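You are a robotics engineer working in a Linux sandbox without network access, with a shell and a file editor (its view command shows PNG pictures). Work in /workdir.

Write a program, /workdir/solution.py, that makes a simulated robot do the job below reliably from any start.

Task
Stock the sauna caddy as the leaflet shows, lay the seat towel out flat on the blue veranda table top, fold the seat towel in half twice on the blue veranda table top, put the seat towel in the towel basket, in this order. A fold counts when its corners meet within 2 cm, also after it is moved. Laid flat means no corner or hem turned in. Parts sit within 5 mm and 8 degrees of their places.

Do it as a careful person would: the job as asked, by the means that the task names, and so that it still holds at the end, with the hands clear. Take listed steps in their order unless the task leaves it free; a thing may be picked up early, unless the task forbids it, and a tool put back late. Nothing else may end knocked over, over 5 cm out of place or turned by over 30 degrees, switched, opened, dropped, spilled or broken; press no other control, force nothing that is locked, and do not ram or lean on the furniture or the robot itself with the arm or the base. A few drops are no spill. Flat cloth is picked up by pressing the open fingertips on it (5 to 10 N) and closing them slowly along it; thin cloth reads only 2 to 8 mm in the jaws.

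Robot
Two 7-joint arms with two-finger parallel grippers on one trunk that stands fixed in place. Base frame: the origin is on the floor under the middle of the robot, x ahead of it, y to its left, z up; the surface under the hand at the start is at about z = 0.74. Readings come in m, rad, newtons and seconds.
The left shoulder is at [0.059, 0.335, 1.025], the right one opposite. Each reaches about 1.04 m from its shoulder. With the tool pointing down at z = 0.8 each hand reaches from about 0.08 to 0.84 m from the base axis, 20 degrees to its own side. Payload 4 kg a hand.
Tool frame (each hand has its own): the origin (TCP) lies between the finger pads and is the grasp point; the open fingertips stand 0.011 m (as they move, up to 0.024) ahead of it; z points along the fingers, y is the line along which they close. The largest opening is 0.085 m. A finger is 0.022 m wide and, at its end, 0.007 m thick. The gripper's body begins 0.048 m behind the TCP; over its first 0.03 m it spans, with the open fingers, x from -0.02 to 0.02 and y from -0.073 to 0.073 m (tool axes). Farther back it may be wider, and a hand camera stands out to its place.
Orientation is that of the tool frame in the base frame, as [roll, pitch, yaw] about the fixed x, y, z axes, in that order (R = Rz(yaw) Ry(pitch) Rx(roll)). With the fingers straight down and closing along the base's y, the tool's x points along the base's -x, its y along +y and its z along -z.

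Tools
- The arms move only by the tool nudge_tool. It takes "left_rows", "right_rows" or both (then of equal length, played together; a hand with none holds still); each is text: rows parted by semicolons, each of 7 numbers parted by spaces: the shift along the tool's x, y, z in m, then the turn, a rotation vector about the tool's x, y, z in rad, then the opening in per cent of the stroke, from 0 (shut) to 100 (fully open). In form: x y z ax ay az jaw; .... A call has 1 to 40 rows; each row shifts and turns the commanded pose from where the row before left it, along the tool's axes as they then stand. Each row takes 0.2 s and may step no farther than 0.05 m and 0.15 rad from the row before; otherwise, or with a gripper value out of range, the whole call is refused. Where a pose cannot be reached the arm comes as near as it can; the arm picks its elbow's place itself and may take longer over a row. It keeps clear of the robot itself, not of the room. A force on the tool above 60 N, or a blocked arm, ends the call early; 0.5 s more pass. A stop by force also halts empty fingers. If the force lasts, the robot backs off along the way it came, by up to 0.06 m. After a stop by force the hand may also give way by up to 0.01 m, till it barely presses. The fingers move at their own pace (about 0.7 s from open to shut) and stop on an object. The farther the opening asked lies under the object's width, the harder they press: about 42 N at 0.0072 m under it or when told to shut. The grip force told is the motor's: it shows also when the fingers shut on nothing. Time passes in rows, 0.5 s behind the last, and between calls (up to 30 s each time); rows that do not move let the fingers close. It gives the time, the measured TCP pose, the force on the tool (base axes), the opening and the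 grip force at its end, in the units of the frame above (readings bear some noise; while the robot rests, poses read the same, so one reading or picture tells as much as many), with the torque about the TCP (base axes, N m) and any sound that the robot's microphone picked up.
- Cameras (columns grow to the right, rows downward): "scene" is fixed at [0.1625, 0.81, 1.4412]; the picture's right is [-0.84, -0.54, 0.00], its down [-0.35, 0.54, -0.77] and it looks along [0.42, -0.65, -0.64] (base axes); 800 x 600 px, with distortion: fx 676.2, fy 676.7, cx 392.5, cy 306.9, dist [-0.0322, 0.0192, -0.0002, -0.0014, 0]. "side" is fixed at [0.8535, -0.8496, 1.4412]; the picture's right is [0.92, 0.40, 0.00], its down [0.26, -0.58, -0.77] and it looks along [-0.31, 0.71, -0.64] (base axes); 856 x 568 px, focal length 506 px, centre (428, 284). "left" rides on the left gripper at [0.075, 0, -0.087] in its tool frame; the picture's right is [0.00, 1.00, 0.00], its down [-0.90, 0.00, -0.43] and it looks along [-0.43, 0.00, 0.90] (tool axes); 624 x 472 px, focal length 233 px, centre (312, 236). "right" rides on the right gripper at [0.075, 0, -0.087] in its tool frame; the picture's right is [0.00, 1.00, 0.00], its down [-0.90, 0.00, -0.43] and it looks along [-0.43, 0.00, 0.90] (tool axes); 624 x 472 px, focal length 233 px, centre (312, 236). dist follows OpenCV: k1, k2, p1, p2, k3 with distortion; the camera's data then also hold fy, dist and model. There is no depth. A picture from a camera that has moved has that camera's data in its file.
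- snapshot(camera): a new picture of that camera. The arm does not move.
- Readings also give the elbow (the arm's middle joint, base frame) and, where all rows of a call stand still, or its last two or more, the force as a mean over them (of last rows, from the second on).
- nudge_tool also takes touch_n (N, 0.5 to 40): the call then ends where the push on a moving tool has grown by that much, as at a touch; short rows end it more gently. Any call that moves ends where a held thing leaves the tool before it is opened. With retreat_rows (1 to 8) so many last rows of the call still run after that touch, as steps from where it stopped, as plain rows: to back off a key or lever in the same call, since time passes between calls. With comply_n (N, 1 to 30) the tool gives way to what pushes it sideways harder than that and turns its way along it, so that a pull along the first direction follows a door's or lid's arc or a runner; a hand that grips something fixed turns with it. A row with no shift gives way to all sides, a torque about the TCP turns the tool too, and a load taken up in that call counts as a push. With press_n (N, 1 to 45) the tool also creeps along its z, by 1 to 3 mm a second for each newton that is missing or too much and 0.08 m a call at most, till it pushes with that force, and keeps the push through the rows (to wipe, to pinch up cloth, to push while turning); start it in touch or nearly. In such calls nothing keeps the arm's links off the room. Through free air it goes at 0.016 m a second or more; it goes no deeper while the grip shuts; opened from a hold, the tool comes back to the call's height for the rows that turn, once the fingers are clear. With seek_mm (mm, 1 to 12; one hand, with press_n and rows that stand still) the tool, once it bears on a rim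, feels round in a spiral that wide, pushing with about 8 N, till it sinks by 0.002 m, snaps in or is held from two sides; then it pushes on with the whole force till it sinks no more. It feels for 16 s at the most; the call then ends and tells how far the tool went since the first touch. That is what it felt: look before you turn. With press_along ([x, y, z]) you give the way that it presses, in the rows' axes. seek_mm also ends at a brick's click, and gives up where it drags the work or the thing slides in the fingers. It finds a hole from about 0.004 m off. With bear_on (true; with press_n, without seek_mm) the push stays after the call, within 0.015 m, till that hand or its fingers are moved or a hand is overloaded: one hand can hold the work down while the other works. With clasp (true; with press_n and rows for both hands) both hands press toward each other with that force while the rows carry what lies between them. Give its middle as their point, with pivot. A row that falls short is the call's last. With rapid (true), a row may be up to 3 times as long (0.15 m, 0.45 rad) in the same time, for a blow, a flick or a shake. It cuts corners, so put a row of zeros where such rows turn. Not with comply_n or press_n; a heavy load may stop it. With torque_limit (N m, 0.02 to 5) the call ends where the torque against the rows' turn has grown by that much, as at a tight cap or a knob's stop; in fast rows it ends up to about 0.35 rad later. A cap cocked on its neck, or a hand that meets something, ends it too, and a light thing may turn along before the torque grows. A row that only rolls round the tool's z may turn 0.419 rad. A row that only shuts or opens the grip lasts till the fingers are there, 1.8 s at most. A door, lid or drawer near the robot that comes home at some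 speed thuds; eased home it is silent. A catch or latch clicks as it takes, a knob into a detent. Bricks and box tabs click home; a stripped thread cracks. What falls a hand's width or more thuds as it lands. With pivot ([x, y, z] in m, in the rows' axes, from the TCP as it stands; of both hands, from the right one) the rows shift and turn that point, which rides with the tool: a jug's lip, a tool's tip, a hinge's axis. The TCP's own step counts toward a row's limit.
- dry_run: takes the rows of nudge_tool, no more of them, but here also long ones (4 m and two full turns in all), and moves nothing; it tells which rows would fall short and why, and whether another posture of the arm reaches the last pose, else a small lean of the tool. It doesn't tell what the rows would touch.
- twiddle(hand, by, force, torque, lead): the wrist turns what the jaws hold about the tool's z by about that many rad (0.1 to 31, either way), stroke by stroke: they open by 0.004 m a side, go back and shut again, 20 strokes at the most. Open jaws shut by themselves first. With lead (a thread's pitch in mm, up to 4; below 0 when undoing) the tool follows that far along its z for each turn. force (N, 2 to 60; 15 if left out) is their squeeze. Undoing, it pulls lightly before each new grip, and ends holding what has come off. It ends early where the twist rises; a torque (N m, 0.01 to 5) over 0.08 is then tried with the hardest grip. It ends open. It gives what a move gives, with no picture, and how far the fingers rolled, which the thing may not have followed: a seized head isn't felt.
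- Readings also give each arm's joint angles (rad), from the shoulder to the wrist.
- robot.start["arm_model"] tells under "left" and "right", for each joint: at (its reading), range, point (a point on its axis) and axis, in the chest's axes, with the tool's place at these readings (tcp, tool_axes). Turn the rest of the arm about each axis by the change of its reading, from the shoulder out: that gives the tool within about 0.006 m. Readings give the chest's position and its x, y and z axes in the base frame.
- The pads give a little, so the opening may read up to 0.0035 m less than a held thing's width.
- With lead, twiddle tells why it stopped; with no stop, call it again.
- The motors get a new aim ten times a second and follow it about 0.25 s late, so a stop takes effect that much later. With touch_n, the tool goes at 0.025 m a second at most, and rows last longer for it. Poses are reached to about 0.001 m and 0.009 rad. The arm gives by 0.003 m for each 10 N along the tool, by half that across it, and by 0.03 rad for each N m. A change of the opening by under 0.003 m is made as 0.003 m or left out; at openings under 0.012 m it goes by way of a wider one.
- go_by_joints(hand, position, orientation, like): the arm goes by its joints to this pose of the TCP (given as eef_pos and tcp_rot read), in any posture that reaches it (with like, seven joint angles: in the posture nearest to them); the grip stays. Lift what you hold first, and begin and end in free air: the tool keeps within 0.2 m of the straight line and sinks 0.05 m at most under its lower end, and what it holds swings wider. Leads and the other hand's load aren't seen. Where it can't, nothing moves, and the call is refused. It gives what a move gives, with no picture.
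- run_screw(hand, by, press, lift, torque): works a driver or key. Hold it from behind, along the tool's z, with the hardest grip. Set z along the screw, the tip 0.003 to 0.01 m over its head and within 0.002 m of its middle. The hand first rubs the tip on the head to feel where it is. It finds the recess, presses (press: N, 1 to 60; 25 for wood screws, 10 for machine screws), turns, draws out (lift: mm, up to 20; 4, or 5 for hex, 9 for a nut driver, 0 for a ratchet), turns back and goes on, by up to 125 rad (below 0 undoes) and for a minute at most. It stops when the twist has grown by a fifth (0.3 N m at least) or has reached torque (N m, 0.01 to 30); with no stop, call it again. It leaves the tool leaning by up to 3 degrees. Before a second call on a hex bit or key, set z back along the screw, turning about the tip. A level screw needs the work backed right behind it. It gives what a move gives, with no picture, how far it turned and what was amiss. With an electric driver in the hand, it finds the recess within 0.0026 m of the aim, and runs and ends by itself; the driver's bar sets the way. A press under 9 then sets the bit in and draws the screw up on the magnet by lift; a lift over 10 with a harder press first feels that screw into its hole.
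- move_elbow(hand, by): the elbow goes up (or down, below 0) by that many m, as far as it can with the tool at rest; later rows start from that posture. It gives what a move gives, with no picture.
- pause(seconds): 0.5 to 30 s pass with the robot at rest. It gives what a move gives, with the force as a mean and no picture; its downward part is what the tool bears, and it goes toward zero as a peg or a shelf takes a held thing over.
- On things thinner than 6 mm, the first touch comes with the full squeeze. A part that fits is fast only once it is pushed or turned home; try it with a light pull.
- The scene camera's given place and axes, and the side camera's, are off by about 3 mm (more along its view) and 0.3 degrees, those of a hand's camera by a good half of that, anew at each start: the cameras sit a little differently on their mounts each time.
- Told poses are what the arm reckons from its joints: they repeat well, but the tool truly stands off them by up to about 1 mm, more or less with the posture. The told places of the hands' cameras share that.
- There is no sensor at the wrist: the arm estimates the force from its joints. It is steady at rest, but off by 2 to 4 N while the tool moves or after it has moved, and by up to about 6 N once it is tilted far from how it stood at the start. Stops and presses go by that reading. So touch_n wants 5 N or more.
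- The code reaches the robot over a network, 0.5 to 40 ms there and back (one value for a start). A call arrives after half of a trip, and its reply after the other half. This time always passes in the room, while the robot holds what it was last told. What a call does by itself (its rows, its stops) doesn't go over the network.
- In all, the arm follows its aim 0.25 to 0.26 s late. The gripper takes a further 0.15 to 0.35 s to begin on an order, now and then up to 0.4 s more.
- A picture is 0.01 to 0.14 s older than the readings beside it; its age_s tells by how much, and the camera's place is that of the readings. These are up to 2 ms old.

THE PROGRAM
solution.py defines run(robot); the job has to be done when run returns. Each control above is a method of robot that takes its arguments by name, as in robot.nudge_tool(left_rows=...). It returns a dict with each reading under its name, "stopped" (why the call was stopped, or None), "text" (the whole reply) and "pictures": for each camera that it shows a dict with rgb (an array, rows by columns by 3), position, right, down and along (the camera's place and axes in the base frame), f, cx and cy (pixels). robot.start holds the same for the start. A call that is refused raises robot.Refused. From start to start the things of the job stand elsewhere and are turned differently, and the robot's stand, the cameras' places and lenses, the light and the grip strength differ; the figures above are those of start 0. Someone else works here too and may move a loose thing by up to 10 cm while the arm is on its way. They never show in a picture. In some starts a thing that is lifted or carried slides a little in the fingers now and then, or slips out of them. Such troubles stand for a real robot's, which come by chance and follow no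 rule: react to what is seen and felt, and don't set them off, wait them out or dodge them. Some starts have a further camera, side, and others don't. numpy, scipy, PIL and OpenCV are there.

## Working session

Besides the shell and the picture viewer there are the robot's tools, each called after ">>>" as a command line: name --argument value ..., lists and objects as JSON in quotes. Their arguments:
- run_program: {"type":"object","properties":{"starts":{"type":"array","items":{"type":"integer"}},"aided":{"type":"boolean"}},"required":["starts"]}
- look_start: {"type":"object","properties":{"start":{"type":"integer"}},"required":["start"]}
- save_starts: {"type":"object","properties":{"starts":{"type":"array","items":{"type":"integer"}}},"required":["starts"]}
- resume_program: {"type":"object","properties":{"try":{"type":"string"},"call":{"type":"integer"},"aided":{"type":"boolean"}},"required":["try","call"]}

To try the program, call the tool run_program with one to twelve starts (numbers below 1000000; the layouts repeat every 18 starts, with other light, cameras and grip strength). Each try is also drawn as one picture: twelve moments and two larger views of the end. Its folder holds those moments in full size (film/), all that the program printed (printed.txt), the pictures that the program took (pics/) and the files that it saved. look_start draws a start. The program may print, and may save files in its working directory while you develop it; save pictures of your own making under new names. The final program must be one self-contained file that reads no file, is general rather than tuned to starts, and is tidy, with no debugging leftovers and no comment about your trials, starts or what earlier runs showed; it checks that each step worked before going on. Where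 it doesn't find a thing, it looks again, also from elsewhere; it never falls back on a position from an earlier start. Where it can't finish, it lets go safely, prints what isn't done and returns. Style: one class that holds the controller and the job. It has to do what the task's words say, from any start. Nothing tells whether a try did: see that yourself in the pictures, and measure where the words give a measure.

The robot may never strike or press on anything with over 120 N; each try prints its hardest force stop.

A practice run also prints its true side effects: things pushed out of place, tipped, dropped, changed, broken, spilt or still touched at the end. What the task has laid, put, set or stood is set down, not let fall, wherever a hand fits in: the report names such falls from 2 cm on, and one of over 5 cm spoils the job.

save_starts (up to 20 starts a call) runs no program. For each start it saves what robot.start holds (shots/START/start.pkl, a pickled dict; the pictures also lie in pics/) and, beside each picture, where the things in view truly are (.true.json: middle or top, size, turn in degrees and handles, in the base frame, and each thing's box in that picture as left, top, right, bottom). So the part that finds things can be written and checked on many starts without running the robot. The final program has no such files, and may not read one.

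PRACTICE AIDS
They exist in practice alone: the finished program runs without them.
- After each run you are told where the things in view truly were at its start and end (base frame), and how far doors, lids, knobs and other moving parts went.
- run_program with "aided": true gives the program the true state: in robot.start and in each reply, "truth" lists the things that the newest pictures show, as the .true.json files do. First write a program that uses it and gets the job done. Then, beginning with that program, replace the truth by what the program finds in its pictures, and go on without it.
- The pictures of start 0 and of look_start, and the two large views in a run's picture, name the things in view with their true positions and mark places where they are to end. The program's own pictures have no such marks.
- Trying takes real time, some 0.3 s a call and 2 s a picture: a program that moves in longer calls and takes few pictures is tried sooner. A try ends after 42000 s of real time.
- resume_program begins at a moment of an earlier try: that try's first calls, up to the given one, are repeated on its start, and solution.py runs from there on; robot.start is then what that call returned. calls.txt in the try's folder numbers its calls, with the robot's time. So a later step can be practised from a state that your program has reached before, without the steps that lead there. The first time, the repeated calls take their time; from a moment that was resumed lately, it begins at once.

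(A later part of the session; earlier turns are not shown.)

```bash
cd /workdir && sed -n 580,985p dev/core.py
```

```text
        self.robot = robot
        self.state = robot.start
        self.mount = {hand: np.zeros(6) for hand in SIDE}
        self.goal = {hand: Pose(0, 0, 0, 0.0) for hand in SIDE}
        for hand in SIDE:
            self.resync(hand)
        self.caddy = None
        self.leaflet = None
        self.basket = None
        self.front = None
        self.site = None
        self.hold = None
        self.twist = {}
        self.last_lay = None
        self.nose = None
        self.stalled = 0
        self.loose = {}
        self.stocked = []

    # ---- arms ----

    def tool(self, hand):
        """The measured place and axes of a tool."""
        return (np.array(self.state[hand + "_eef_pos"]),
                Rotation.from_euler("xyz", self.state[hand + "_tcp_rot"]).as_matrix())

    def width(self, hand):
        return self.state[hand + "_gripper_width"]

    def resync(self, hand):
        """Take the measured pose as the hand's goal."""
        place, axes = self.tool(hand)
        yaw, pitch, roll = Rotation.from_matrix(axes * [-1, 1, -1]).as_euler("ZYX")
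        old = self.goal[hand]
        self.goal[hand] = Pose(*place, old.yaw + wrap(yaw - old.yaw), -pitch, roll, old.gap)

    def move(self, paths, pace=0.045, rest=0, stroking=False, **options):
        """Lead each hand of `paths` through its list of poses. Returns whether they arrived.

        Hands that are stroking go on when the robot stops them because cloth has slid off their fingers."""
        at = {hand: self.tool(hand) for hand in paths}
        rows = [{hand: Pose(*at[hand][0], *self.goal[hand][3:]) for hand in paths}]
        for leg in zip(*paths.values()):
            begin, change = rows[-1], {hand: np.subtract(end, rows[-1][hand]) for hand, end in zip(paths, leg)}
            count = int(np.ceil(max(max(np.linalg.norm(way[:3]) / pace, np.linalg.norm(way[3:6]) / 0.12, 1) for way in change.values())))
            rows += [{hand: Pose(*(begin[hand] + share * change[hand]))._replace(gap=end.gap) for hand, end in zip(paths, leg)}
                     for share in np.arange(1, count + 1) / count]
        self.goal.update(rows[-1])
        rows = rows[1:] + rows[-1:] * rest
        while rows:
            texts = {hand + "_rows": row_text(at[hand], [row[hand] for row in rows[:40]]) for hand in paths}
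            self.state = self.robot.nudge_tool(**texts, **options)
            slid = stroking and re.search(r"row (\d+).*left the tool", self.state["stopped"] or "")
            if slid:
                at, rows = {hand: self.tool(hand) for hand in paths}, rows[max(int(slid[1]) - 1, 1):]
            elif self.state["stopped"] or "out of reach" in self.state["text"]:
                break
            else:
                at, rows = {hand: (pose[:3], tool_axes(pose)) for hand, pose in rows[:40][-1].items()}, rows[40:]
        arrived = not (rows and self.state["stopped"])
        for hand in paths:
            (place, axes), goal = self.tool(hand), self.goal[hand]
            miss = np.linalg.norm(place - goal[:3])
            if self.state["stopped"] or miss > 0.01 or Rotation.from_matrix(axes.T @ tool_axes(goal)).magnitude() > 0.025:
                self.resync(hand)
            arrived = arrived and miss < 0.015
        return arrived

    def go(self, hand, *poses, **options):
        return self.move({hand: poses}, **options)

    def rise(self, hand, z):
        if self.goal[hand].z < z:
            self.go(hand, self.goal[hand]._replace(z=z))

    def set_gap(self, hand, gap, rest=1):
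        """Move only the fingers."""
        self.goal[hand] = self.goal[hand]._replace(gap=gap)
        row = f"0 0 0 0 0 0 {100 * np.clip(gap / STROKE, 0, 1):.1f}"
        self.state = self.robot.nudge_tool(**{hand + "_rows": "; ".join([row] * (1 + rest))})

    def wrist_yaw(self, hand, place, yaw):
        """The turn equal to yaw that the wrist can reach at a place, and how far it is from the wrist's ends."""
        azimuth = bearing(np.subtract(place[:2], SHOULDER[hand][:2]))
        wound = (SIDE[hand] * (yaw - azimuth) + 0.3) % (2 * np.pi) - 0.3
        return azimuth + SIDE[hand] * wound, min(wound - 0.12, 5.45 - wound)

    def spare_reach(self, hand, pose):
        """How far a pose lies inside what the arm's length and the wrist's bend allow."""
        arm = wrist(pose) - SHOULDER[hand]
        span = np.linalg.norm(arm)
        slant = np.arccos(np.clip((span ** 2 + FOREARM ** 2 - UPPER_ARM ** 2) / (2 * span * FOREARM), -1, 1))
        return min(0.728 - span, span - 0.245, 0.2 * (1.95 + slant - np.arccos(arm @ tool_axes(pose)[:, 2] / span)))

    def park_pose(self, hand):
        return Pose(0.4, 0.3 * SIDE[hand], 1.12, 0.2 * SIDE[hand], gap=self.goal[hand].gap)

    def home(self, hand):
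        """Go to the parking place in the usual posture."""
        pose = self.park_pose(hand)
        self.rise(hand, 1.05)
        self.state = self.robot.go_by_joints(hand=hand, position=list(pose[:3]), like=POSTURE,
                                             orientation=Rotation.from_matrix(tool_axes(pose)).as_euler("xyz").tolist())
        self.goal[hand] = pose
        self.resync(hand)

    # ---- pictures ----

    def look(self, hand):
        """A picture from a hand's camera, with its gradients and a mask of what the fingers leave free."""
        picture = self.robot.snapshot(camera=hand)["pictures"][hand]
        return self.make_view(hand, picture, self.tool(hand), self.width(hand))

    def make_view(self, hand, picture, tool, gap):
        rgb = np.asarray(picture["rgb"], np.float32) / 255
        told = np.array(picture["position"]), np.array([picture[key] for key in ("right", "down", "along")])
        view = remounted(dict(hand=hand, rgb=rgb, told=told, f=picture["f"], tool=tool,
                              centre=np.array([picture["cx"], picture["cy"]]) - 0.5), self.mount[hand])
        soft = view["soft"] = cv2.GaussianBlur(np.sqrt(rgb), (0, 0), 0.7)
        view["gx"], view["gy"] = (cv2.Sobel(soft, cv2.CV_32F, *order) / 8 for order in ((1, 0), (0, 1)))
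        logs = np.log(soft ** 2 + 0.02)
        view["tint"] = np.dstack([logs[..., 0] - logs[..., 1], logs[..., 2] - logs[..., 1], logs.max(-1)])
        free = np.ones(rgb.shape[:2], np.float32)
        for box in hand_boxes(gap)[:6]:
            corners = project(view, tool[0] + box_points([box], 1.0) @ tool[1].T)
            cv2.fillConvexPoly(free, cv2.convexHull(corners.astype(np.int32)), 0)
        view["free"] = cv2.erode(free, np.ones((9, 9), np.uint8), borderType=cv2.BORDER_CONSTANT, borderValue=0)
        return view

    # ---- the caddy ----

    def spot_caddy(self, view):
        """The caddy's frame by a match of its light top and dark holes, and how good the match is."""
        cell = 0.004
        grid = plane_grid(view["origin"][:2] - 0.6, view["origin"][:2] + 0.6, cell)
        pixels = project(view, raised(grid, CADDY_TOP))
        red = np.sqrt(cv2.GaussianBlur(view["rgb"][..., 0], (0, 0), 1.0))
        free = sample(view["free"], pixels)
        image = free * sample(red, pixels) + (1 - free) * 0.6
        patch = plane_grid((-0.184, -0.184), (0.186, 0.186), cell)
        best = (-1.0, None)
        for yaw in np.arange(0, 2 * np.pi, np.pi / 36):
            local = patch @ spin(yaw)
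            outside = (np.abs(local) - np.array(CADDY_SIZE) / 2).max(-1)
            wood = outside < 0
            for part in PARTS:
                wood &= np.linalg.norm(local - part.hole, axis=-1) > radius(part) + HOLE_PLAY
            counted = (outside < 0.012).astype(np.float32)
            stencil = counted * (wood - wood.sum() / counted.sum()).astype(np.float32)
            total, squares = (cv2.filter2D(values, -1, counted) for values in (image, image ** 2))
            spread = np.sqrt(np.maximum(squares - total ** 2 / counted.sum(), 0) + 0.002 * counted.sum())
            match = cv2.filter2D(image, -1, stencil) / (spread * np.linalg.norm(stencil))
            peak = np.unravel_index(np.argmax(match), match.shape)
            if match[peak] > best[0]:
                best = match[peak], np.r_[grid[peak], yaw]
        return best[1], best[0]

    def caddy_hits(self, view, frame, reach):
        """Where the caddy's edges show near their expected pixels: indices, pixels and normals."""
        points, tangents = caddy_edges()
        pixels, normals = image_normals(view, raised(placed(frame, points), CADDY_TOP), raised(tangents @ spin(frame[2]).T, 0))
        offsets = np.arange(-reach - 1, reach + 1.01, 0.5)
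        lines = pixels[:, None] + offsets[:, None] * normals[:, None]
        profile = sample(cv2.GaussianBlur(view["rgb"][..., 0], (0, 0), 0.6), lines)
        fall = profile[:, :-2] - profile[:, 2:]
        peak = 1 + np.argmax(fall[:, 1:-1], axis=1)
        before, at, after = (fall[np.arange(len(fall)), peak + k] for k in (-1, 0, 1))
        offset = offsets[peak + 1] + 0.25 * np.clip((after - before) / np.maximum(2 * at - before - after, 1e-6), -1, 1)
        clear = sample(view["free"], lines).min(1) > 0.5
        found = np.flatnonzero(clear & (at > 0.02) & (at >= before) & (at >= after))
        return found, (pixels + offset[:, None] * normals)[found], normals[found], clear.sum()

    def fit_caddy(self, views, frame, reaches=(5, 2.5, 1.5), calibrate=False):
        """Fit the caddy's frame to its edges, and the camera's mount too if asked. Returns frame and support."""
        hand, points = views[0]["hand"], caddy_edges()[0]
        values = np.r_[frame, 0.0, self.mount[hand]]
        free = 10 if calibrate else 4
        doubt = np.r_[0.02, 0.02, 0.2, 0.3, 0.002, 0.002, 0.004, [0.004] * 3]
        expected = np.r_[frame, np.zeros(7)]

        def misses(trial, hits, softness):
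            trial = np.r_[trial, values[free:]]
            rims = raised(placed(trial, points), CADDY_TOP)
            gaps = np.concatenate([((project(remounted(view, trial[4:]), rims[found]) - pixels) * normals).sum(1) + trial[3]
                                   for view, (found, pixels, normals, _) in zip(views, hits)])
            return np.r_[gaps / (1 + (gaps / softness) ** 2) ** 0.35, 0.6 * ((trial - expected) / doubt)[:free]]

        for reach in reaches:
            hits = [self.caddy_hits(remounted(view, values[4:]), values, reach) for view in views]
            fit = least_squares(misses, values[:free], args=(hits, reach / 4), x_scale=doubt[:free], max_nfev=15)
            values[:free] = fit.x
        support = np.sum(np.abs(misses(fit.x, hits, np.inf)[:-free]) < 0.7) / max(sum(hit[3] for hit in hits), 60)
        if calibrate and support > 0.5 and np.all(np.abs(values[4:]) < 4 * doubt[4:]):
            self.mount[hand] = values[4:]
        return values[:3], support

    def find_caddy(self, view):
        """The caddy's frame in a picture, tried both ways round, and its support."""
        frame = self.spot_caddy(view)[0]
        flipped = np.r_[placed(frame, (0, 0.009)), frame[2] + np.pi]
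        guesses = [frame, flipped] + ([] if self.caddy is None else [self.caddy])
        return max((self.fit_caddy([view], guess) for guess in guesses), key=lambda fit: fit[1])

    def calibrate(self, views):
        """See the caddy from three more sides, to learn its place and how the left camera truly sits."""
        views = list(views)
        base = self.wrist_yaw("left", self.caddy, bearing(self.caddy[:2] - SHOULDER["left"][:2]) + 0.25)[0]
        for turn, z in ((0.0, 0.97), (1.5, 0.92), (3.0, 0.95)):
            self.go("left", Pose(*self.caddy[:2], z, base + turn), rest=2)
            views.append(self.look("left"))
        frame, support = self.fit_caddy(views, self.caddy, (8, 4, 2, 1.5), calibrate=True)
        self.note("calibrated", frame, support, self.mount["left"] * 1000)
        if self.mount["left"].any():
            self.caddy = frame

    # ---- picking and placing ----

    def obstacles(self, spared):
        """All but one part, as upright posts: rows of x, y, radius, top."""
        posts = [(*place, radius(part), TABLE + height(part)) for part, place in self.loose.items() if part != spared]
        posts += [(*placed(self.caddy, part.hole), radius(part), CADDY_FLOOR + height(part))
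                  for part in self.stocked if part != spared]
        if self.leaflet is not None:
            face = plane_grid((0.0, -0.21), (0.181, 0.211), 0.015).reshape(-1, 2)
            posts += list(np.c_[placed(self.leaflet, face), np.full(len(face), 0.01), TABLE + 0.015 + 1.45 * face[:, 0]])
        if self.basket is not None:
            posts += [(*place, 0.005, TABLE + BASKET[2]) for place in spaced(placed(self.basket, SQUARE * BASKET[:2]), 0.01)]
            posts += [(*place, 0.003, CADDY_TOP) for place in spaced(placed(self.caddy, SQUARE * CADDY_SIZE), 0.01)]
        return np.array(posts).reshape(-1, 4)

    def clearance(self, pose, cloud, posts):
        """The least distance between a hand's points at a pose and the posts."""
        points = pose[:3] + cloud @ tool_axes(pose).T
        beside = np.linalg.norm(points[:, None, :2] - posts[:, :2], axis=-1) - posts[:, 2]
        return np.maximum(beside, points[:, None, 2] - posts[:, 3]).min(initial=1.0)

    def plan_grip(self, part, foot, pitches, play):
        """The pose in which the left hand best holds a part that stands at a place."""
        gap = 2 * radius(part) + 2 * play
        cloud = np.vstack([box_points(hand_boxes(gap)[:6], 0.012), box_points(hand_boxes(gap)[6:], 0.025)])
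        posts = self.obstacles(part)
        posts = posts[np.linalg.norm(posts[:, :2] - foot[:2], axis=1) < 0.2]
        best = (-np.inf, None)
        for pitch in pitches:
            level = foot[2] + part.tips + 0.011 * abs(np.sin(pitch)) + tip_reach(2 * radius(part)) * np.cos(pitch)
            for angle in np.arange(0, 2 * np.pi, np.pi / 24):
                yaw, slack = self.wrist_yaw("left", foot, angle)
                pose = Pose(*foot[:2], level, yaw, pitch, 0.0, gap)
                spare = self.spare_reach("left", pose._replace(z=level + TALLEST + 0.02 - TABLE))
                if slack > 0 and spare > 0:
                    merit = (min(self.clearance(pose, cloud, posts), 0.018) - 0.012 * abs(pitch)
                             - 0.0008 * abs(yaw - self.goal["left"].yaw) - 0.0004 * abs(yaw - 1.5))
                    if merit > best[0]:
                        best = merit, pose
        return best[1]

    def survey(self, turn):
        """Pictures of the table's left half; each turn takes them from other places."""
        views = []
        dx, dy = 0.05 * min(turn, 1) * heading(2.4 * turn)
        self.home("left")
        for x, y, pitch in ((0.38, 0.42, 0.2), (0.35, 0.26, 0.1), (0.38, 0.06, 0.2), (0.57, 0.1, 0.0), (0.58, 0.42, 0.0)):
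            place = np.array([x + dx, y + dy])
            self.go("left", Pose(*place, 1.07, max(bearing(place - SHOULDER["left"][:2]) + 0.25, 0.0), pitch), rest=1)
            views.append(self.look("left"))
        return views

    def find_parts(self, views):
        """Note where the parts stand that are not yet in the caddy."""
        grid = plane_grid((0.18, -0.25), (0.9, 0.76), 0.002)
        taken = (np.abs(within(self.caddy, grid)) < np.add(CADDY_SIZE, 0.03) / 2).all(-1)
        if self.leaflet is not None:
            local = within(self.leaflet, grid)
            taken |= (local[..., 0] > -0.01) & (np.abs(local[..., 1]) < LEAFLET[1] / 2)
        guesses = []
        for part in PARTS:
            if part not in self.stocked:
                rings = ring_match(views, part, grid, 0.002) * ~taken
                best = peaks(rings, 60, 5)
                feet = raised(grid[best], TABLE)
                for foot in feet[np.argsort(-rings[best] * (0.15 + colour_match(views, part, feet)))[:5]]:
                    foot, support = locate_part(views, part, foot, 0.005)
                    guesses.append((support ** 2 * colour_match(views, part, foot[None])[0], support, part, foot[:2]))
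        self.loose = {}
        for merit, support, part, place in sorted(guesses, key=lambda guess: -guess[0]):
            apart = all(np.linalg.norm(place - other) > 0.03 for other in self.loose.values())
            if part not in self.loose and apart and support > 0.3 and merit > 0.035:
                self.loose[part] = place
                self.note("found", part.name, place, round(support, 2), round(merit, 3))

    def take_stock(self, turn):
        """Find the caddy, the leaflet and the loose parts. Returns whether the caddy was found."""
        views = self.survey(turn)
        leaflet, contrast = find_leaflet(views)
        if contrast > 0.3:
            self.leaflet = leaflet
        caddy, support = max((self.find_caddy(view) for view in (views[0], views[-1])), key=lambda fit: fit[1])
        self.note("leaflet", leaflet, round(contrast, 2), "caddy", caddy, round(support, 2))
        if support < 0.45:
            return False
        self.caddy = caddy
        if not self.mount["left"].any():
            self.calibrate([views[0], views[-1]])
            views = [remounted(view, self.mount["left"]) for view in views]
        self.find_parts(views)
        return True

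    def holds(self, part):
        return abs(self.width("left") - 2 * radius(part) + 0.001) < 0.0035

    def pick(self, part):
        """Grip a standing part. Returns the hand's pose, or None if the part is not where it was."""
        foot = raised(self.loose[part], TABLE)
        grip = self.plan_grip(part, foot, (0.0, 0.2, -0.2, 0.35, -0.35), 0.008)
        if grip is None:
            return None
        hover = grip._replace(z=TALLEST + 0.045 + 0.04 * abs(grip.pitch))
        now = self.goal["left"]
        self.go("left", now._replace(z=max(now.z, hover.z)), hover, rest=1)
        seen, support = locate_part([self.look("left")], part, foot, 0.012)
        self.note("hover", part.name, np.round(grip, 3), np.round((seen - foot) * 1000, 1), round(support, 2))
        if support < 0.3:
            return None
        grip = grip._replace(x=seen[0], y=seen[1])
        self.go("left", grip._replace(z=hover.z - 0.015))
        if self.go("left", grip, touch_n=8):
            self.set_gap("left", 2 * radius(part) - 0.006)
            self.note("shut", self.width("left"), self.state["left_finger_force"])
            if self.holds(part):
                return self.goal["left"]
            self.set_gap("left", grip.gap)
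        self.go("left", self.goal["left"]._replace(z=hover.z))
        return None

    def check_caddy(self):
        """Look whether the caddy still stands where it stood, and follow it if it has moved a little."""
        frame, support = self.fit_caddy([self.look("left")], self.caddy, (4, 2, 1.5))
        self.note("caddy", np.round((frame - self.caddy) * 1000, 1), round(support, 2))
        if support > 0.4:
            self.caddy = frame
        return support > 0.25 and np.linalg.norm(frame[:2] - self.caddy[:2]) < 0.0015

    def seat(self, part, pose):
        """Lower the held part into its hole, feeling round it if the part meets the rim."""
        hole = placed(self.caddy, part.hole)
        for offset in ((0, 0), (0.002, 0), (-0.002, 0), (0, 0.002), (0, -0.002), (0.004, 0), (-0.004, 0)):
            x, y = placed(np.r_[hole, pose.yaw], offset)
            aim = pose._replace(x=x, y=y)
            self.go("left", self.goal["left"]._replace(z=pose.z + 0.024), aim._replace(z=pose.z + 0.024), rest=1)
            self.go("left", aim._replace(z=pose.z - 0.004), touch_n=6)
            self.note("down", offset, np.round((self.tool("left")[0] - aim[:3]) * 1000, 1))
            if self.tool("left")[0][2] < pose.z + 0.011:
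                return True
        return False

    def let_go(self, part):
        self.set_gap("left", 2 * radius(part) + 0.008)
        self.rise("left", TALLEST + 0.045 + 0.04 * abs(self.goal["left"].pitch))

    def stock(self, part):
        """Move a part from the table to its hole. Returns whether it sits there."""
        grip = self.pick(part)
        if grip is None:
            return False
        hole = raised(placed(self.caddy, part.hole), CADDY_FLOOR)
        pose = self.plan_grip(part, hole, (grip.pitch,), 0.004)
        lifted = grip._replace(z=grip.z + TALLEST + 0.012 - TABLE)
        if pose is not None and self.go("left", lifted) and self.holds(part):
            pose = pose._replace(gap=grip.gap)
            if self.go("left", pose._replace(z=lifted.z), rest=1) and self.holds(part) and self.check_caddy():
                x, y = placed(self.caddy, part.hole)
                self.go("left", pose._replace(x=x, y=y, z=pose.z + 0.035), rest=1)
                if self.holds(part) and self.check_caddy() and self.seat(part, pose):
                    self.let_go(part)
                    hole[:2] = placed(self.caddy, part.hole)
                    seen, support = locate_part([self.look("left")], part, hole, 0.006)
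                    self.note("after", np.round((seen - hole) * 1000, 1), round(support, 2))
                    return support > 0.25
        if self.holds(part):
            self.go("left", self.goal["left"]._replace(z=lifted.z), lifted, grip._replace(z=grip.z + 0.02))
            self.go("left", grip._replace(z=grip.z - 0.004), touch_n=6)
        self.let_go(part)
        return False

    def stock_caddy(self):
        """Put the parts in their holes in the leaflet's order, looking anew after each setback."""
        for turn in range(10):
            if self.take_stock(turn):
                for part in PARTS[len(self.stocked):]:
                    if part not in self.loose or not self.stock(part):
                        self.note("SETBACK", part.name)
                        break
                    del self.loose[part]
                    self.stocked.append(part)
                else:
                    return True
        return False

    # ---- seeing the towel ----

    def room(self, points):
        """How far table points lie from the front edge, the basket, the caddy and the leaflet."""
        def from_box(frame, size):
            return np.linalg.norm(np.maximum(np.abs(within(frame, points)) - np.array(size[:2]) / 2, 0), axis=-1)

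        stand = np.r_[placed(self.leaflet, (0.2, 0.0)), self.leaflet[2]]
```

```bash
cd /workdir && sed -n 985,1320p dev/core.py
```

```text
        stand = np.r_[placed(self.leaflet, (0.2, 0.0)), self.leaflet[2]]
        return np.stack([points[..., 0] - self.front, from_box(self.basket, BASKET), from_box(self.caddy, CADDY_SIZE),
                         from_box(stand, (0.4, LEAFLET[1]))], -1)

    def look_down(self, hand, place, z):
        """A picture of the table round a place, at which the fingers point from a height."""
        away = unit(place - SHOULDER[hand][:2])
        yaw = SIDE[hand] * max(0.0, SIDE[hand] * bearing(away) + 0.25)
        for back in np.arange(0, 0.3, 0.01):
            pose = self.leaning(hand, place - back * away, z - TABLE, yaw, STROKE)
            if (z - TABLE) * np.linalg.norm(tool_axes(pose)[:2, 2]) < back + 0.005:
                break
        self.go(hand, pose, rest=2)
        return self.look(hand)

    def find_site(self):
        """Find the basket and the table's edge, and choose where the towel is to lie. Returns whether that worked."""
        for turn in range(4):
            shift = 0.05 * min(turn, 1) * heading(2.4 * turn)
            views = [self.look_down("right", shift + place, 1.12) for place in ((0.36, -0.2), (0.55, -0.3))]
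            front, (basket, contrast) = table_front(views[0]), find_basket(views)
            self.note("front", front, "basket", basket, round(contrast, 2))
            if front is not None and contrast > 0.4:
                self.front, self.basket = front, basket
                sites = plane_grid((0.35, -0.25), (0.65, 0.25), 0.005).reshape(-1, 2)
                spare = self.room(sites[:, None] + spaced(SQUARE * TOWEL[::-1], 0.02)).min(1) - (0.055, 0.08, 0.09, 0.06)
                crowding = np.sum(np.minimum(spare, 0) ** 2, axis=1) + 0.02 * np.sum((sites - (0.48, 0.0)) ** 2, axis=1)
                self.site = sites[np.argmin(crowding)]
                self.note("site", self.site, spare[np.argmin(crowding)])
                self.park("right")
                return True
        return False

    def map_towel(self, view):
        grid = plane_grid((self.front, self.basket[1] - 0.1), (self.front + TABLE_DEPTH - 0.05, self.caddy[1] + 0.1), CELL)
        return map_cloth(view, grid, np.all(self.room(grid) > (0.005, 0.008, 0.008, 0.008), axis=-1))

    def see_towel(self, place, z=1.13):
        """Look at the towel, from higher up or farther aside until all of it shows."""
        cloth = None
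        for turn in range(4):
            cloth = self.map_towel(self.look_down("left", place + (0.01, 0.0), min(z + 0.04 * turn, 1.2)))
            if cloth is None:
                place = self.site + 0.12 * heading(2.4 * turn)
            elif cloth.cut:
                place = (cloth.outline.min(0) + cloth.outline.max(0)) / 2
            else:
                break
        return cloth

    # ---- handling the towel ----

    def leaning(self, hand, place, lift, yaw, gap, tilt=(0.0, 0.0), other=None):
        """The most upright reachable pose with the fingertips over a place, clear of the other arm if its pose is given.

        Near the table both fingertips stay equally high, but for a tilt that is asked."""
        azimuth = bearing(np.subtract(place, SHOULDER[hand][:2]))
        yaw = azimuth + SIDE[hand] * np.clip(SIDE[hand] * (yaw - azimuth), 0.13, 5.4)
        away = heading(azimuth - yaw) * np.sign(np.linalg.norm(place - SHOULDER[hand][:2]) - 0.35)
        ways = [unit(away * (1, 0)), away] if lift < 0.03 and gap > 0.037 else [away]
        for way, lean in ((way, lean) for way in ways for lean in np.arange(0, 0.6 if way[1] == 0 else 1.2, 0.02)):
            ahead, aside = np.sin(lean) * way + tilt @ spin(yaw)
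            pose = Pose(0, 0, 0, yaw, np.arcsin(np.clip(ahead / np.sqrt(1 - aside ** 2), -1, 1)), np.arcsin(aside), gap)
            axes = tool_axes(pose)
            tips = raised(place, TABLE + lift + np.abs(axes[2, :2]) @ (0.011, gap / 2 + 0.005))
            pose = Pose(*(tips - tip_reach(gap) * axes[:, 2]), *pose[3:])
            clear = other is None or cdist([wrist(pose)], forearm(OTHER[hand], other)).min() > 0.115
            if clear and self.spare_reach(hand, pose) > 0.012:
                break
        return pose

    def nearest_yaw(self, hand, place, way):
        """The yaw nearest to the hand's own in which its fingers close along a way."""
        yaws = [self.wrist_yaw(hand, place, bearing(way) + turn) for turn in (np.pi / 2, -np.pi / 2)]
        return sorted(yaws, key=lambda choice: abs(choice[0] - self.goal[hand].yaw) + 10 * (choice[1] < 0))[0][0]

    def fits(self, hand, pose):
        """Whether a hand reaches a pose and has room there."""
        posts = self.obstacles(None)
        posts = posts[np.linalg.norm(posts[:, :2] - pose[:2], axis=1) < 0.2]
        return self.spare_reach(hand, pose) > 0.01 and self.clearance(pose, box_points(hand_boxes(pose.gap), 0.02), posts) > 0.004

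    def apart(self, *poses):
        """The least distance between the hands in two poses."""
        one, other = (pose[:3] + box_points(hand_boxes(pose.gap), 0.025) @ tool_axes(pose).T for pose in poses)
        return cdist(one, other).min()

    def park(self, *hands):
        """Take empty hands up and out of the way."""
        paths = {}
        for hand in hands:
            now = self.goal[hand]
            paths[hand] = [now if now.z > 0.88 else self.leaning(hand, now[:2], 0.13, now.yaw, now.gap),
                           self.park_pose(hand)._replace(gap=STROKE)]
        arrived = self.move(paths)
        for hand in hands:
            if not arrived or np.abs(np.subtract(self.state[hand + "_joint angles"], POSTURE)[[0, 2, 4]]).max() > 0.9:
                self.note("HOME", hand, self.state[hand + "_joint angles"])
                self.home(hand)

    def make_way_for(self, hand):
        """Swing the other arm out, so that a hand can work all over the table."""
        self.park(*SIDE)
        self.go(OTHER[hand], Pose(0.3, -0.6 * SIDE[hand], 1.12, -1.1 * SIDE[hand]))

    def hands_at(self, hold, gap):
        places = {hand: hold[:2] + SIDE[hand] * hold.span / 2 * heading(hold.angle) for hand in SIDE}
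        poses = {}
        for hand in sorted(SIDE, key=lambda hand: -places[hand][0]):
            tilt = hold.tilt * forward(hold) - SIDE[hand] * 3 * max(0.0, 0.17 - hold.span) * heading(hold.angle)
            poses[hand] = self.leaning(hand, places[hand], hold.lift, hold.angle + self.twist[hand], gap, tilt, poses.get(OTHER[hand]))
        return {hand: poses[hand] for hand in SIDE}

    def carry(self, *holds, gap=0.0, pace=0.04, **options):
        """Lead both hands together through some holds. Returns whether they arrived."""
        steps = []
        for hold in holds:
            change = np.subtract(hold, self.hold)
            count = int(np.ceil(max((np.linalg.norm(change[:3]) + abs(change[4]) / 2) / pace, abs(change[3]) / 0.1, 1)))
            steps += [self.hands_at(Hold(*(self.hold + change * (k + 1) / count)), gap) for k in range(count)]
            self.hold = hold
        return self.move({hand: [step[hand] for step in steps] for hand in SIDE}, **options)

    def measure_hold(self):
        """Take the hold from where the shut fingertips are."""
        self.hold = hold_between(*(place + tip_reach(0) * axes[:, 2] - TABLE * UP for place, axes in map(self.tool, SIDE)))

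    def grips(self, *hands):
        return all(self.goal[hand].gap == 0 and 0.0007 < self.width(hand) < 0.014 for hand in hands)

    def pinch(self, poses, drift=(0.0, 0.0), most=STROKE):
        """Close the fingertips slowly along the cloth and ease it off the table. Returns whether all hands have cloth.

        With a drift, the hands move that way as they close, so that the fingers on that side stand still."""
        closing = {}
        for hand, pose in poses.items():
            self.go(hand, pose._replace(z=pose.z - 0.006), touch_n=6)
            self.note("touch", hand, np.round(pose, 3), round(self.tool(hand)[0][2] - pose.z, 4))
            gaps = np.linspace(pose.gap, 0.0, 1 + round(pose.gap / 0.0056))
            late = np.r_[gaps[0], gaps[:-1]]  # the fingers follow a row behind the arm
            sag = np.abs(tool_axes(pose)[2, 1:]) @ [late / 2, [tip_reach(gap) for gap in late]]
            levels = self.tool(hand)[0][2] - 0.0035 + 0.8 * (sag - sag[0])
            places = pose[:2] + np.outer(pose.gap - late, drift) / 2 + np.outer(np.arange(len(gaps)) % 2, 0.001 * heading(pose.yaw))
            closing[hand] = [Pose(*place, z, *pose[3:6], gap) for place, z, gap in zip(places, levels, gaps)]
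        self.move(closing, rest=3, stroking=True)
        self.note("shut", [(self.width(hand), self.state[hand + "_ft_force"]) for hand in poses])
        if max(map(self.width, poses)) > most:
            self.peek(*poses)
            return False
        self.move({hand: [path[-1]._replace(z=path[-1].z + rise) for rise in np.geomspace(0.0015, 0.02, 9)]
                   for hand, path in closing.items()}, rest=1)
        self.note("eased", [self.width(hand) for hand in poses])
        self.peek(*poses)
        return self.grips(*poses)

    def turn_up(self, hand, edge, inward, yaw, floor):
        """Turn an edge up like a page and take it by its faces. Returns whether the hand has cloth.

        The inner finger keeps the cloth flat, whose top is at `floor`, while the outer one pushes its edge in and up."""
        def at(outer, outer_z, inner, inner_z):
            tilt = (inner_z - outer_z) / np.hypot(inner - outer + 0.007, inner_z - outer_z)
            return self.leaning(hand, edge + (outer + inner) / 2 * inward, min(outer_z, inner_z) + 0.002 * abs(tilt), yaw,
                                (inner - outer) / np.sqrt(1 - tilt ** 2), tilt * inward)

        pin, push, clear = self.JPIN, self.JPUSH, floor + 0.0027
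        first, lip = at(-0.008, 0.0, pin, floor), self.JADV + PAGE_TURN[-1][0]
        steps = [at(outer, -0.0015, pin, floor - 0.0015) for outer in np.linspace(-0.008, self.JADV, 4)]
        steps += [at(self.JADV + outer, z - push, pin, floor - push) for outer, z in PAGE_TURN]
        steps += [at(lip, clear + 0.0025, pin, clear), at(lip, clear, (lip + pin) / 2, clear)] + [at(lip + 0.002, clear, lip + 0.002, clear)] * 3
        if not self.go(hand, *(first._replace(z=first.z + lift) for lift in (0.08, 0.02)), rest=1):
            return False
        self.go(hand, first._replace(z=first.z - 0.006), touch_n=6)
        level = self.tool(hand)[0][2] - first.z
        self.note("level", hand, round(level, 4))
        self.go(hand, *(Pose(*(late[:3] + raised(0.001 * (k % 2) * heading(yaw), level)), *late[3:6], step.gap)
                        for k, (late, step) in enumerate(zip(steps[:1] + steps, steps))), rest=2, stroking=True)
        self.note("eased", [self.width(hand)])
        return self.grips(hand)

    def drop(self, *hands):
        """Open the fingers where they are and leave."""
        self.move({hand: [self.goal[hand]._replace(z=self.goal[hand].z + 0.001, gap=0.03)] for hand in hands}, rest=3)
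        self.park(*hands)

    def pinch_tip(self, hand, tip, inward):
        """Pinch the cloth just inside a tip of its outline, and deeper in if that fails."""
        for depth in (0.02, 0.035, 0.06):
            place = tip + depth * inward
            pose = self.leaning(hand, place, 0.0, self.nearest_yaw(hand, place, inward), 0.04)
            if self.fits(hand, pose) and pose.x > self.front + 0.015 and self.apart(pose, self.goal[OTHER[hand]]) > 0.03:
                above = self.leaning(hand, place, 0.14, pose.yaw, pose.gap)
                if self.go(hand, above, pose._replace(z=pose.z + 0.04)) and self.pinch({hand: pose}):
                    return True
                self.set_gap(hand, 0.04, rest=2)
                self.go(hand, above)
        return False

    def choose_twist(self, holds, gap):
        """Turn each hand's camera inward or outward, so that both have room in some holds. Returns whether they do."""
        options = {hand: [] for hand in SIDE}
        for halves in range(-1, 4):
            self.twist = {hand: SIDE[hand] * np.pi * halves for hand in SIDE}
            for hand in SIDE:
                poses = [self.hands_at(hold, gap)[hand] for hold in holds]
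                strain = max(abs(pose.yaw - hold.angle - self.twist[hand]) for pose, hold in zip(poses, holds))
                if strain < 0.5 and all(self.fits(hand, pose) for pose in poses):
                    options[hand].append((self.twist[hand], 0.05 * strain + 0.0005 * halves, poses))
        best = -np.inf
        for (left, left_cost, left_poses), (right, right_cost, right_poses) in product(*options.values()):
            apart = min(0.05, *map(self.apart, left_poses, right_poses))
            if apart > 0.02 and apart - left_cost - right_cost > best:
                best, self.twist = apart - left_cost - right_cost, {"left": left, "right": right}
        return best > -np.inf

    def plan_lay(self, grip, gap, end, way, length, sweep):
        """The holds that lift cloth till a length hangs free, draw it down along a way to an end and sweep on from there.

        Away from the robot it is drawn up over the table's edge, which combs its free hem out.
        Returns None where the hands have no room."""
        if way[0] > 0.5:
            high = Hold(max(self.front - 0.04, CROSSBAR + 0.016), end.y, length + 0.05, end.angle, grip.span)
            down = [high._replace(lift=length - self.SINK), high._replace(x=self.front + 0.02, lift=length - self.SINK + 0.005),
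                    high._replace(x=self.front + 0.45 * length, lift=0.72 * length)]
        else:
            high = Hold(*(end[:2] - (length + 0.035) * way), length + 0.05, end.angle, grip.span)
            down = [high._replace(lift=length + 0.012), shifted(high, 0.05 * way)._replace(lift=length - 0.012)]
        plan = Lay(grip, [Hold(*(2 * np.array(grip[:2]) + high[:2]) / 3, high.lift, grip.angle, grip.span), high],
                   down + [shifted(end, -0.02 * way, 0.022), end], [shifted(end, ahead * way)._replace(lift=lift) for ahead, lift in sweep])
        if grip.x - grip.span / 2 * abs(np.cos(grip.angle)) > self.front + 0.012 and self.choose_twist([grip, *plan.up, *plan.down, *plan.off], gap):
            return plan
        self.note("no room", np.round(grip, 3), np.round(end, 3))
        return None

    def approach(self, hold, gap):
        """Bring both open hands over a hold. Returns whether they got there."""
        self.park(*SIDE)
        self.hold = Hold(0.45, 0.0, 0.25, np.pi / 2, 0.5)
        ready = self.move({hand: [pose] for hand, pose in self.hands_at(self.hold, gap).items()})
        ready = ready and self.carry(hold._replace(lift=0.14), gap=gap)
        self.hold = hold._replace(lift=0.02)
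        return ready

    def pinch_pair(self, hold, gap, most=0.009):
        """Pinch the cloth at both places of a hold, whose tilt pins it under the forward or the rear fingers.

        Returns whether both jaws have cloth."""
        poses, drift = self.hands_at(hold, gap), np.sign(hold.tilt) * forward(hold)
        ready = self.approach(hold, gap) and self.move({hand: [pose._replace(z=pose.z + 0.025)] for hand, pose in poses.items()}, rest=1)
        self.hold = shifted(self.hold, gap / 2 * drift)
        return ready and self.pinch(poses, drift, most)

    def lay(self, plan):
        """Carry out a planned lay of the cloth that both hands have. Returns whether they kept it to the end."""
        held = self.carry(self.hold._replace(lift=0.05), *plan.up, rest=5) and self.grips(*SIDE)
        self.note("hung", held, [self.width(hand) for hand in SIDE])
        self.true_corners("hung")
        held = held and self.carry(plan.down[0], pace=0.02, rest=1)
        self.true_corners("sunk")
        if held and self.carry(*plan.down[1:], pace=0.025) and self.grips(*SIDE):
            self.release(*plan.off)
            return True
        self.abandon()
        return False

    def release(self, hold, *sweep):
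        """Open the fingers on the way to a hold, sweep on through more holds, and leave."""
        self.true_corners("down")
        self.carry(hold, gap=0.03, rest=3)
        if sweep:
            self.carry(*sweep, gap=0.03, pace=0.012)
        self.carry(self.hold._replace(lift=0.15, tilt=0.0), gap=0.03)
        self.park(*SIDE)

    def abandon(self):
        """Set down in the clear whatever the hands still hold."""
        holding = [hand for hand in SIDE if self.grips(hand)]
        if holding and all(self.goal[hand].gap == 0 for hand in SIDE):
            self.measure_hold()
            aside = sum(SIDE[hand] for hand in holding) * self.hold.span / 2
            self.carry(self.hold._replace(lift=max(self.hold.lift, 0.25)),
                       Hold(self.site[0], self.site[1] - aside / 2, 0.4, np.pi / 2, self.hold.span))
        if len(holding) == 2:
            self.carry(Hold(self.site[0] + 0.08, self.site[1], 0.02, np.pi / 2, min(self.hold.span, 0.3)))
        elif holding:
            hand = holding[0]
            self.park(OTHER[hand])
            self.go(hand, *(self.leaning(hand, self.site + (ahead, SIDE[hand] * aside), lift, 0.0, 0.0)
                            for ahead, aside, lift in ((0.0, -0.05, 0.4), (0.05, 0.12, 0.02))))
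        self.drop(*SIDE)

    def draw_out(self, hand):
        """Hang the towel from one hand, draw it along the table, and pinch its tail with the other hand."""
        way = np.array([0.0, SIDE[hand]])
        here, line = np.array(self.goal[hand][:2]), self.site + (0.02, 0.0)
        self.go(OTHER[hand], self.park_pose(OTHER[hand])._replace(y=line[1] - 0.45 * SIDE[hand], yaw=-0.6 * SIDE[hand]))
        self.go(hand, self.leaning(hand, (2 * here + line) / 3, 0.2, self.goal[hand].yaw, 0.0),
                self.leaning(hand, line - 0.18 * way, 0.55, 0.0, 0.0), rest=4)
        if not self.grips(hand):
            return False
        self.go(hand, *(self.leaning(hand, line + along * way, lift, 0.0, 0.0) for along, lift in ((0.0, 0.4), (0.19, 0.19), (0.23, 0.16))),
                pace=0.035)
        cloth = self.map_towel(self.look_down(OTHER[hand], line - 0.16 * way + (0.03, 0.0), 1.02)) if self.grips(hand) else None
        self.tell("kite")
        if cloth is None:
            return False
        tail = find_tip(cloth, -way)
        corners = [corner for corner in find_corners(cloth) if (corner[0] - tail[0]) @ way < 0.05]
        self.note("corners", np.round(corners, 3).tolist())
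        return self.pinch_tip(OTHER[hand], *min(corners or [tail], key=lambda corner: corner[0] @ way))

    def stretch(self):
        """Lift the towel by both hands and part them until it is taut. Returns whether both still have it."""
        self.measure_hold()
        self.twist = {hand: np.pi * np.round(self.goal[hand].yaw / np.pi) - np.pi / 2 for hand in SIDE}
        place = np.array(self.goal["left"][:2]), np.array(self.goal["right"][:2])
        self.move({hand: [self.leaning(hand, at, 0.17, self.twist[hand] + self.hold.angle, 0.0)] for hand, at in zip(SIDE, place)})
        self.hold = self.hold._replace(lift=0.17)
        if self.grips(*SIDE) and self.carry(Hold(*self.site, 0.3, np.pi / 2, min(self.hold.span, 0.3))):
            self.carry(self.hold._replace(span=0.51), touch_n=5)
            self.measure_hold()
            self.note("span", self.hold.span)
            self.carry(self.hold._replace(span=self.hold.span - 0.012))
        return self.grips(*SIDE)

    def open_heap(self, cloth, turn):
        """Take the towel by a tip and by the corner that then hangs lowest, and lay it down stretched between them."""
        middle = cloth.outline.mean(0)
        tips = sorted((find_tip(cloth, heading(angle)) for angle in np.arange(0, 2 * np.pi, np.pi / 8)),
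                      key=lambda found: -np.linalg.norm(found[0] - middle))
        tips = [(tip, inward) for tip, inward in tips[2 * (turn % 4):]
                if np.all(self.room(tip + 0.02 * inward) > (0.02, 0.06, 0.07, 0.05))]
        tip, inward = tips[0] if tips else (middle, unit(self.site - middle))
        hand = "left" if tip[1] > middle[1] else "right"
        self.park(*SIDE)
        if not self.pinch_tip(hand, tip, inward):
            return self.park(hand)
```

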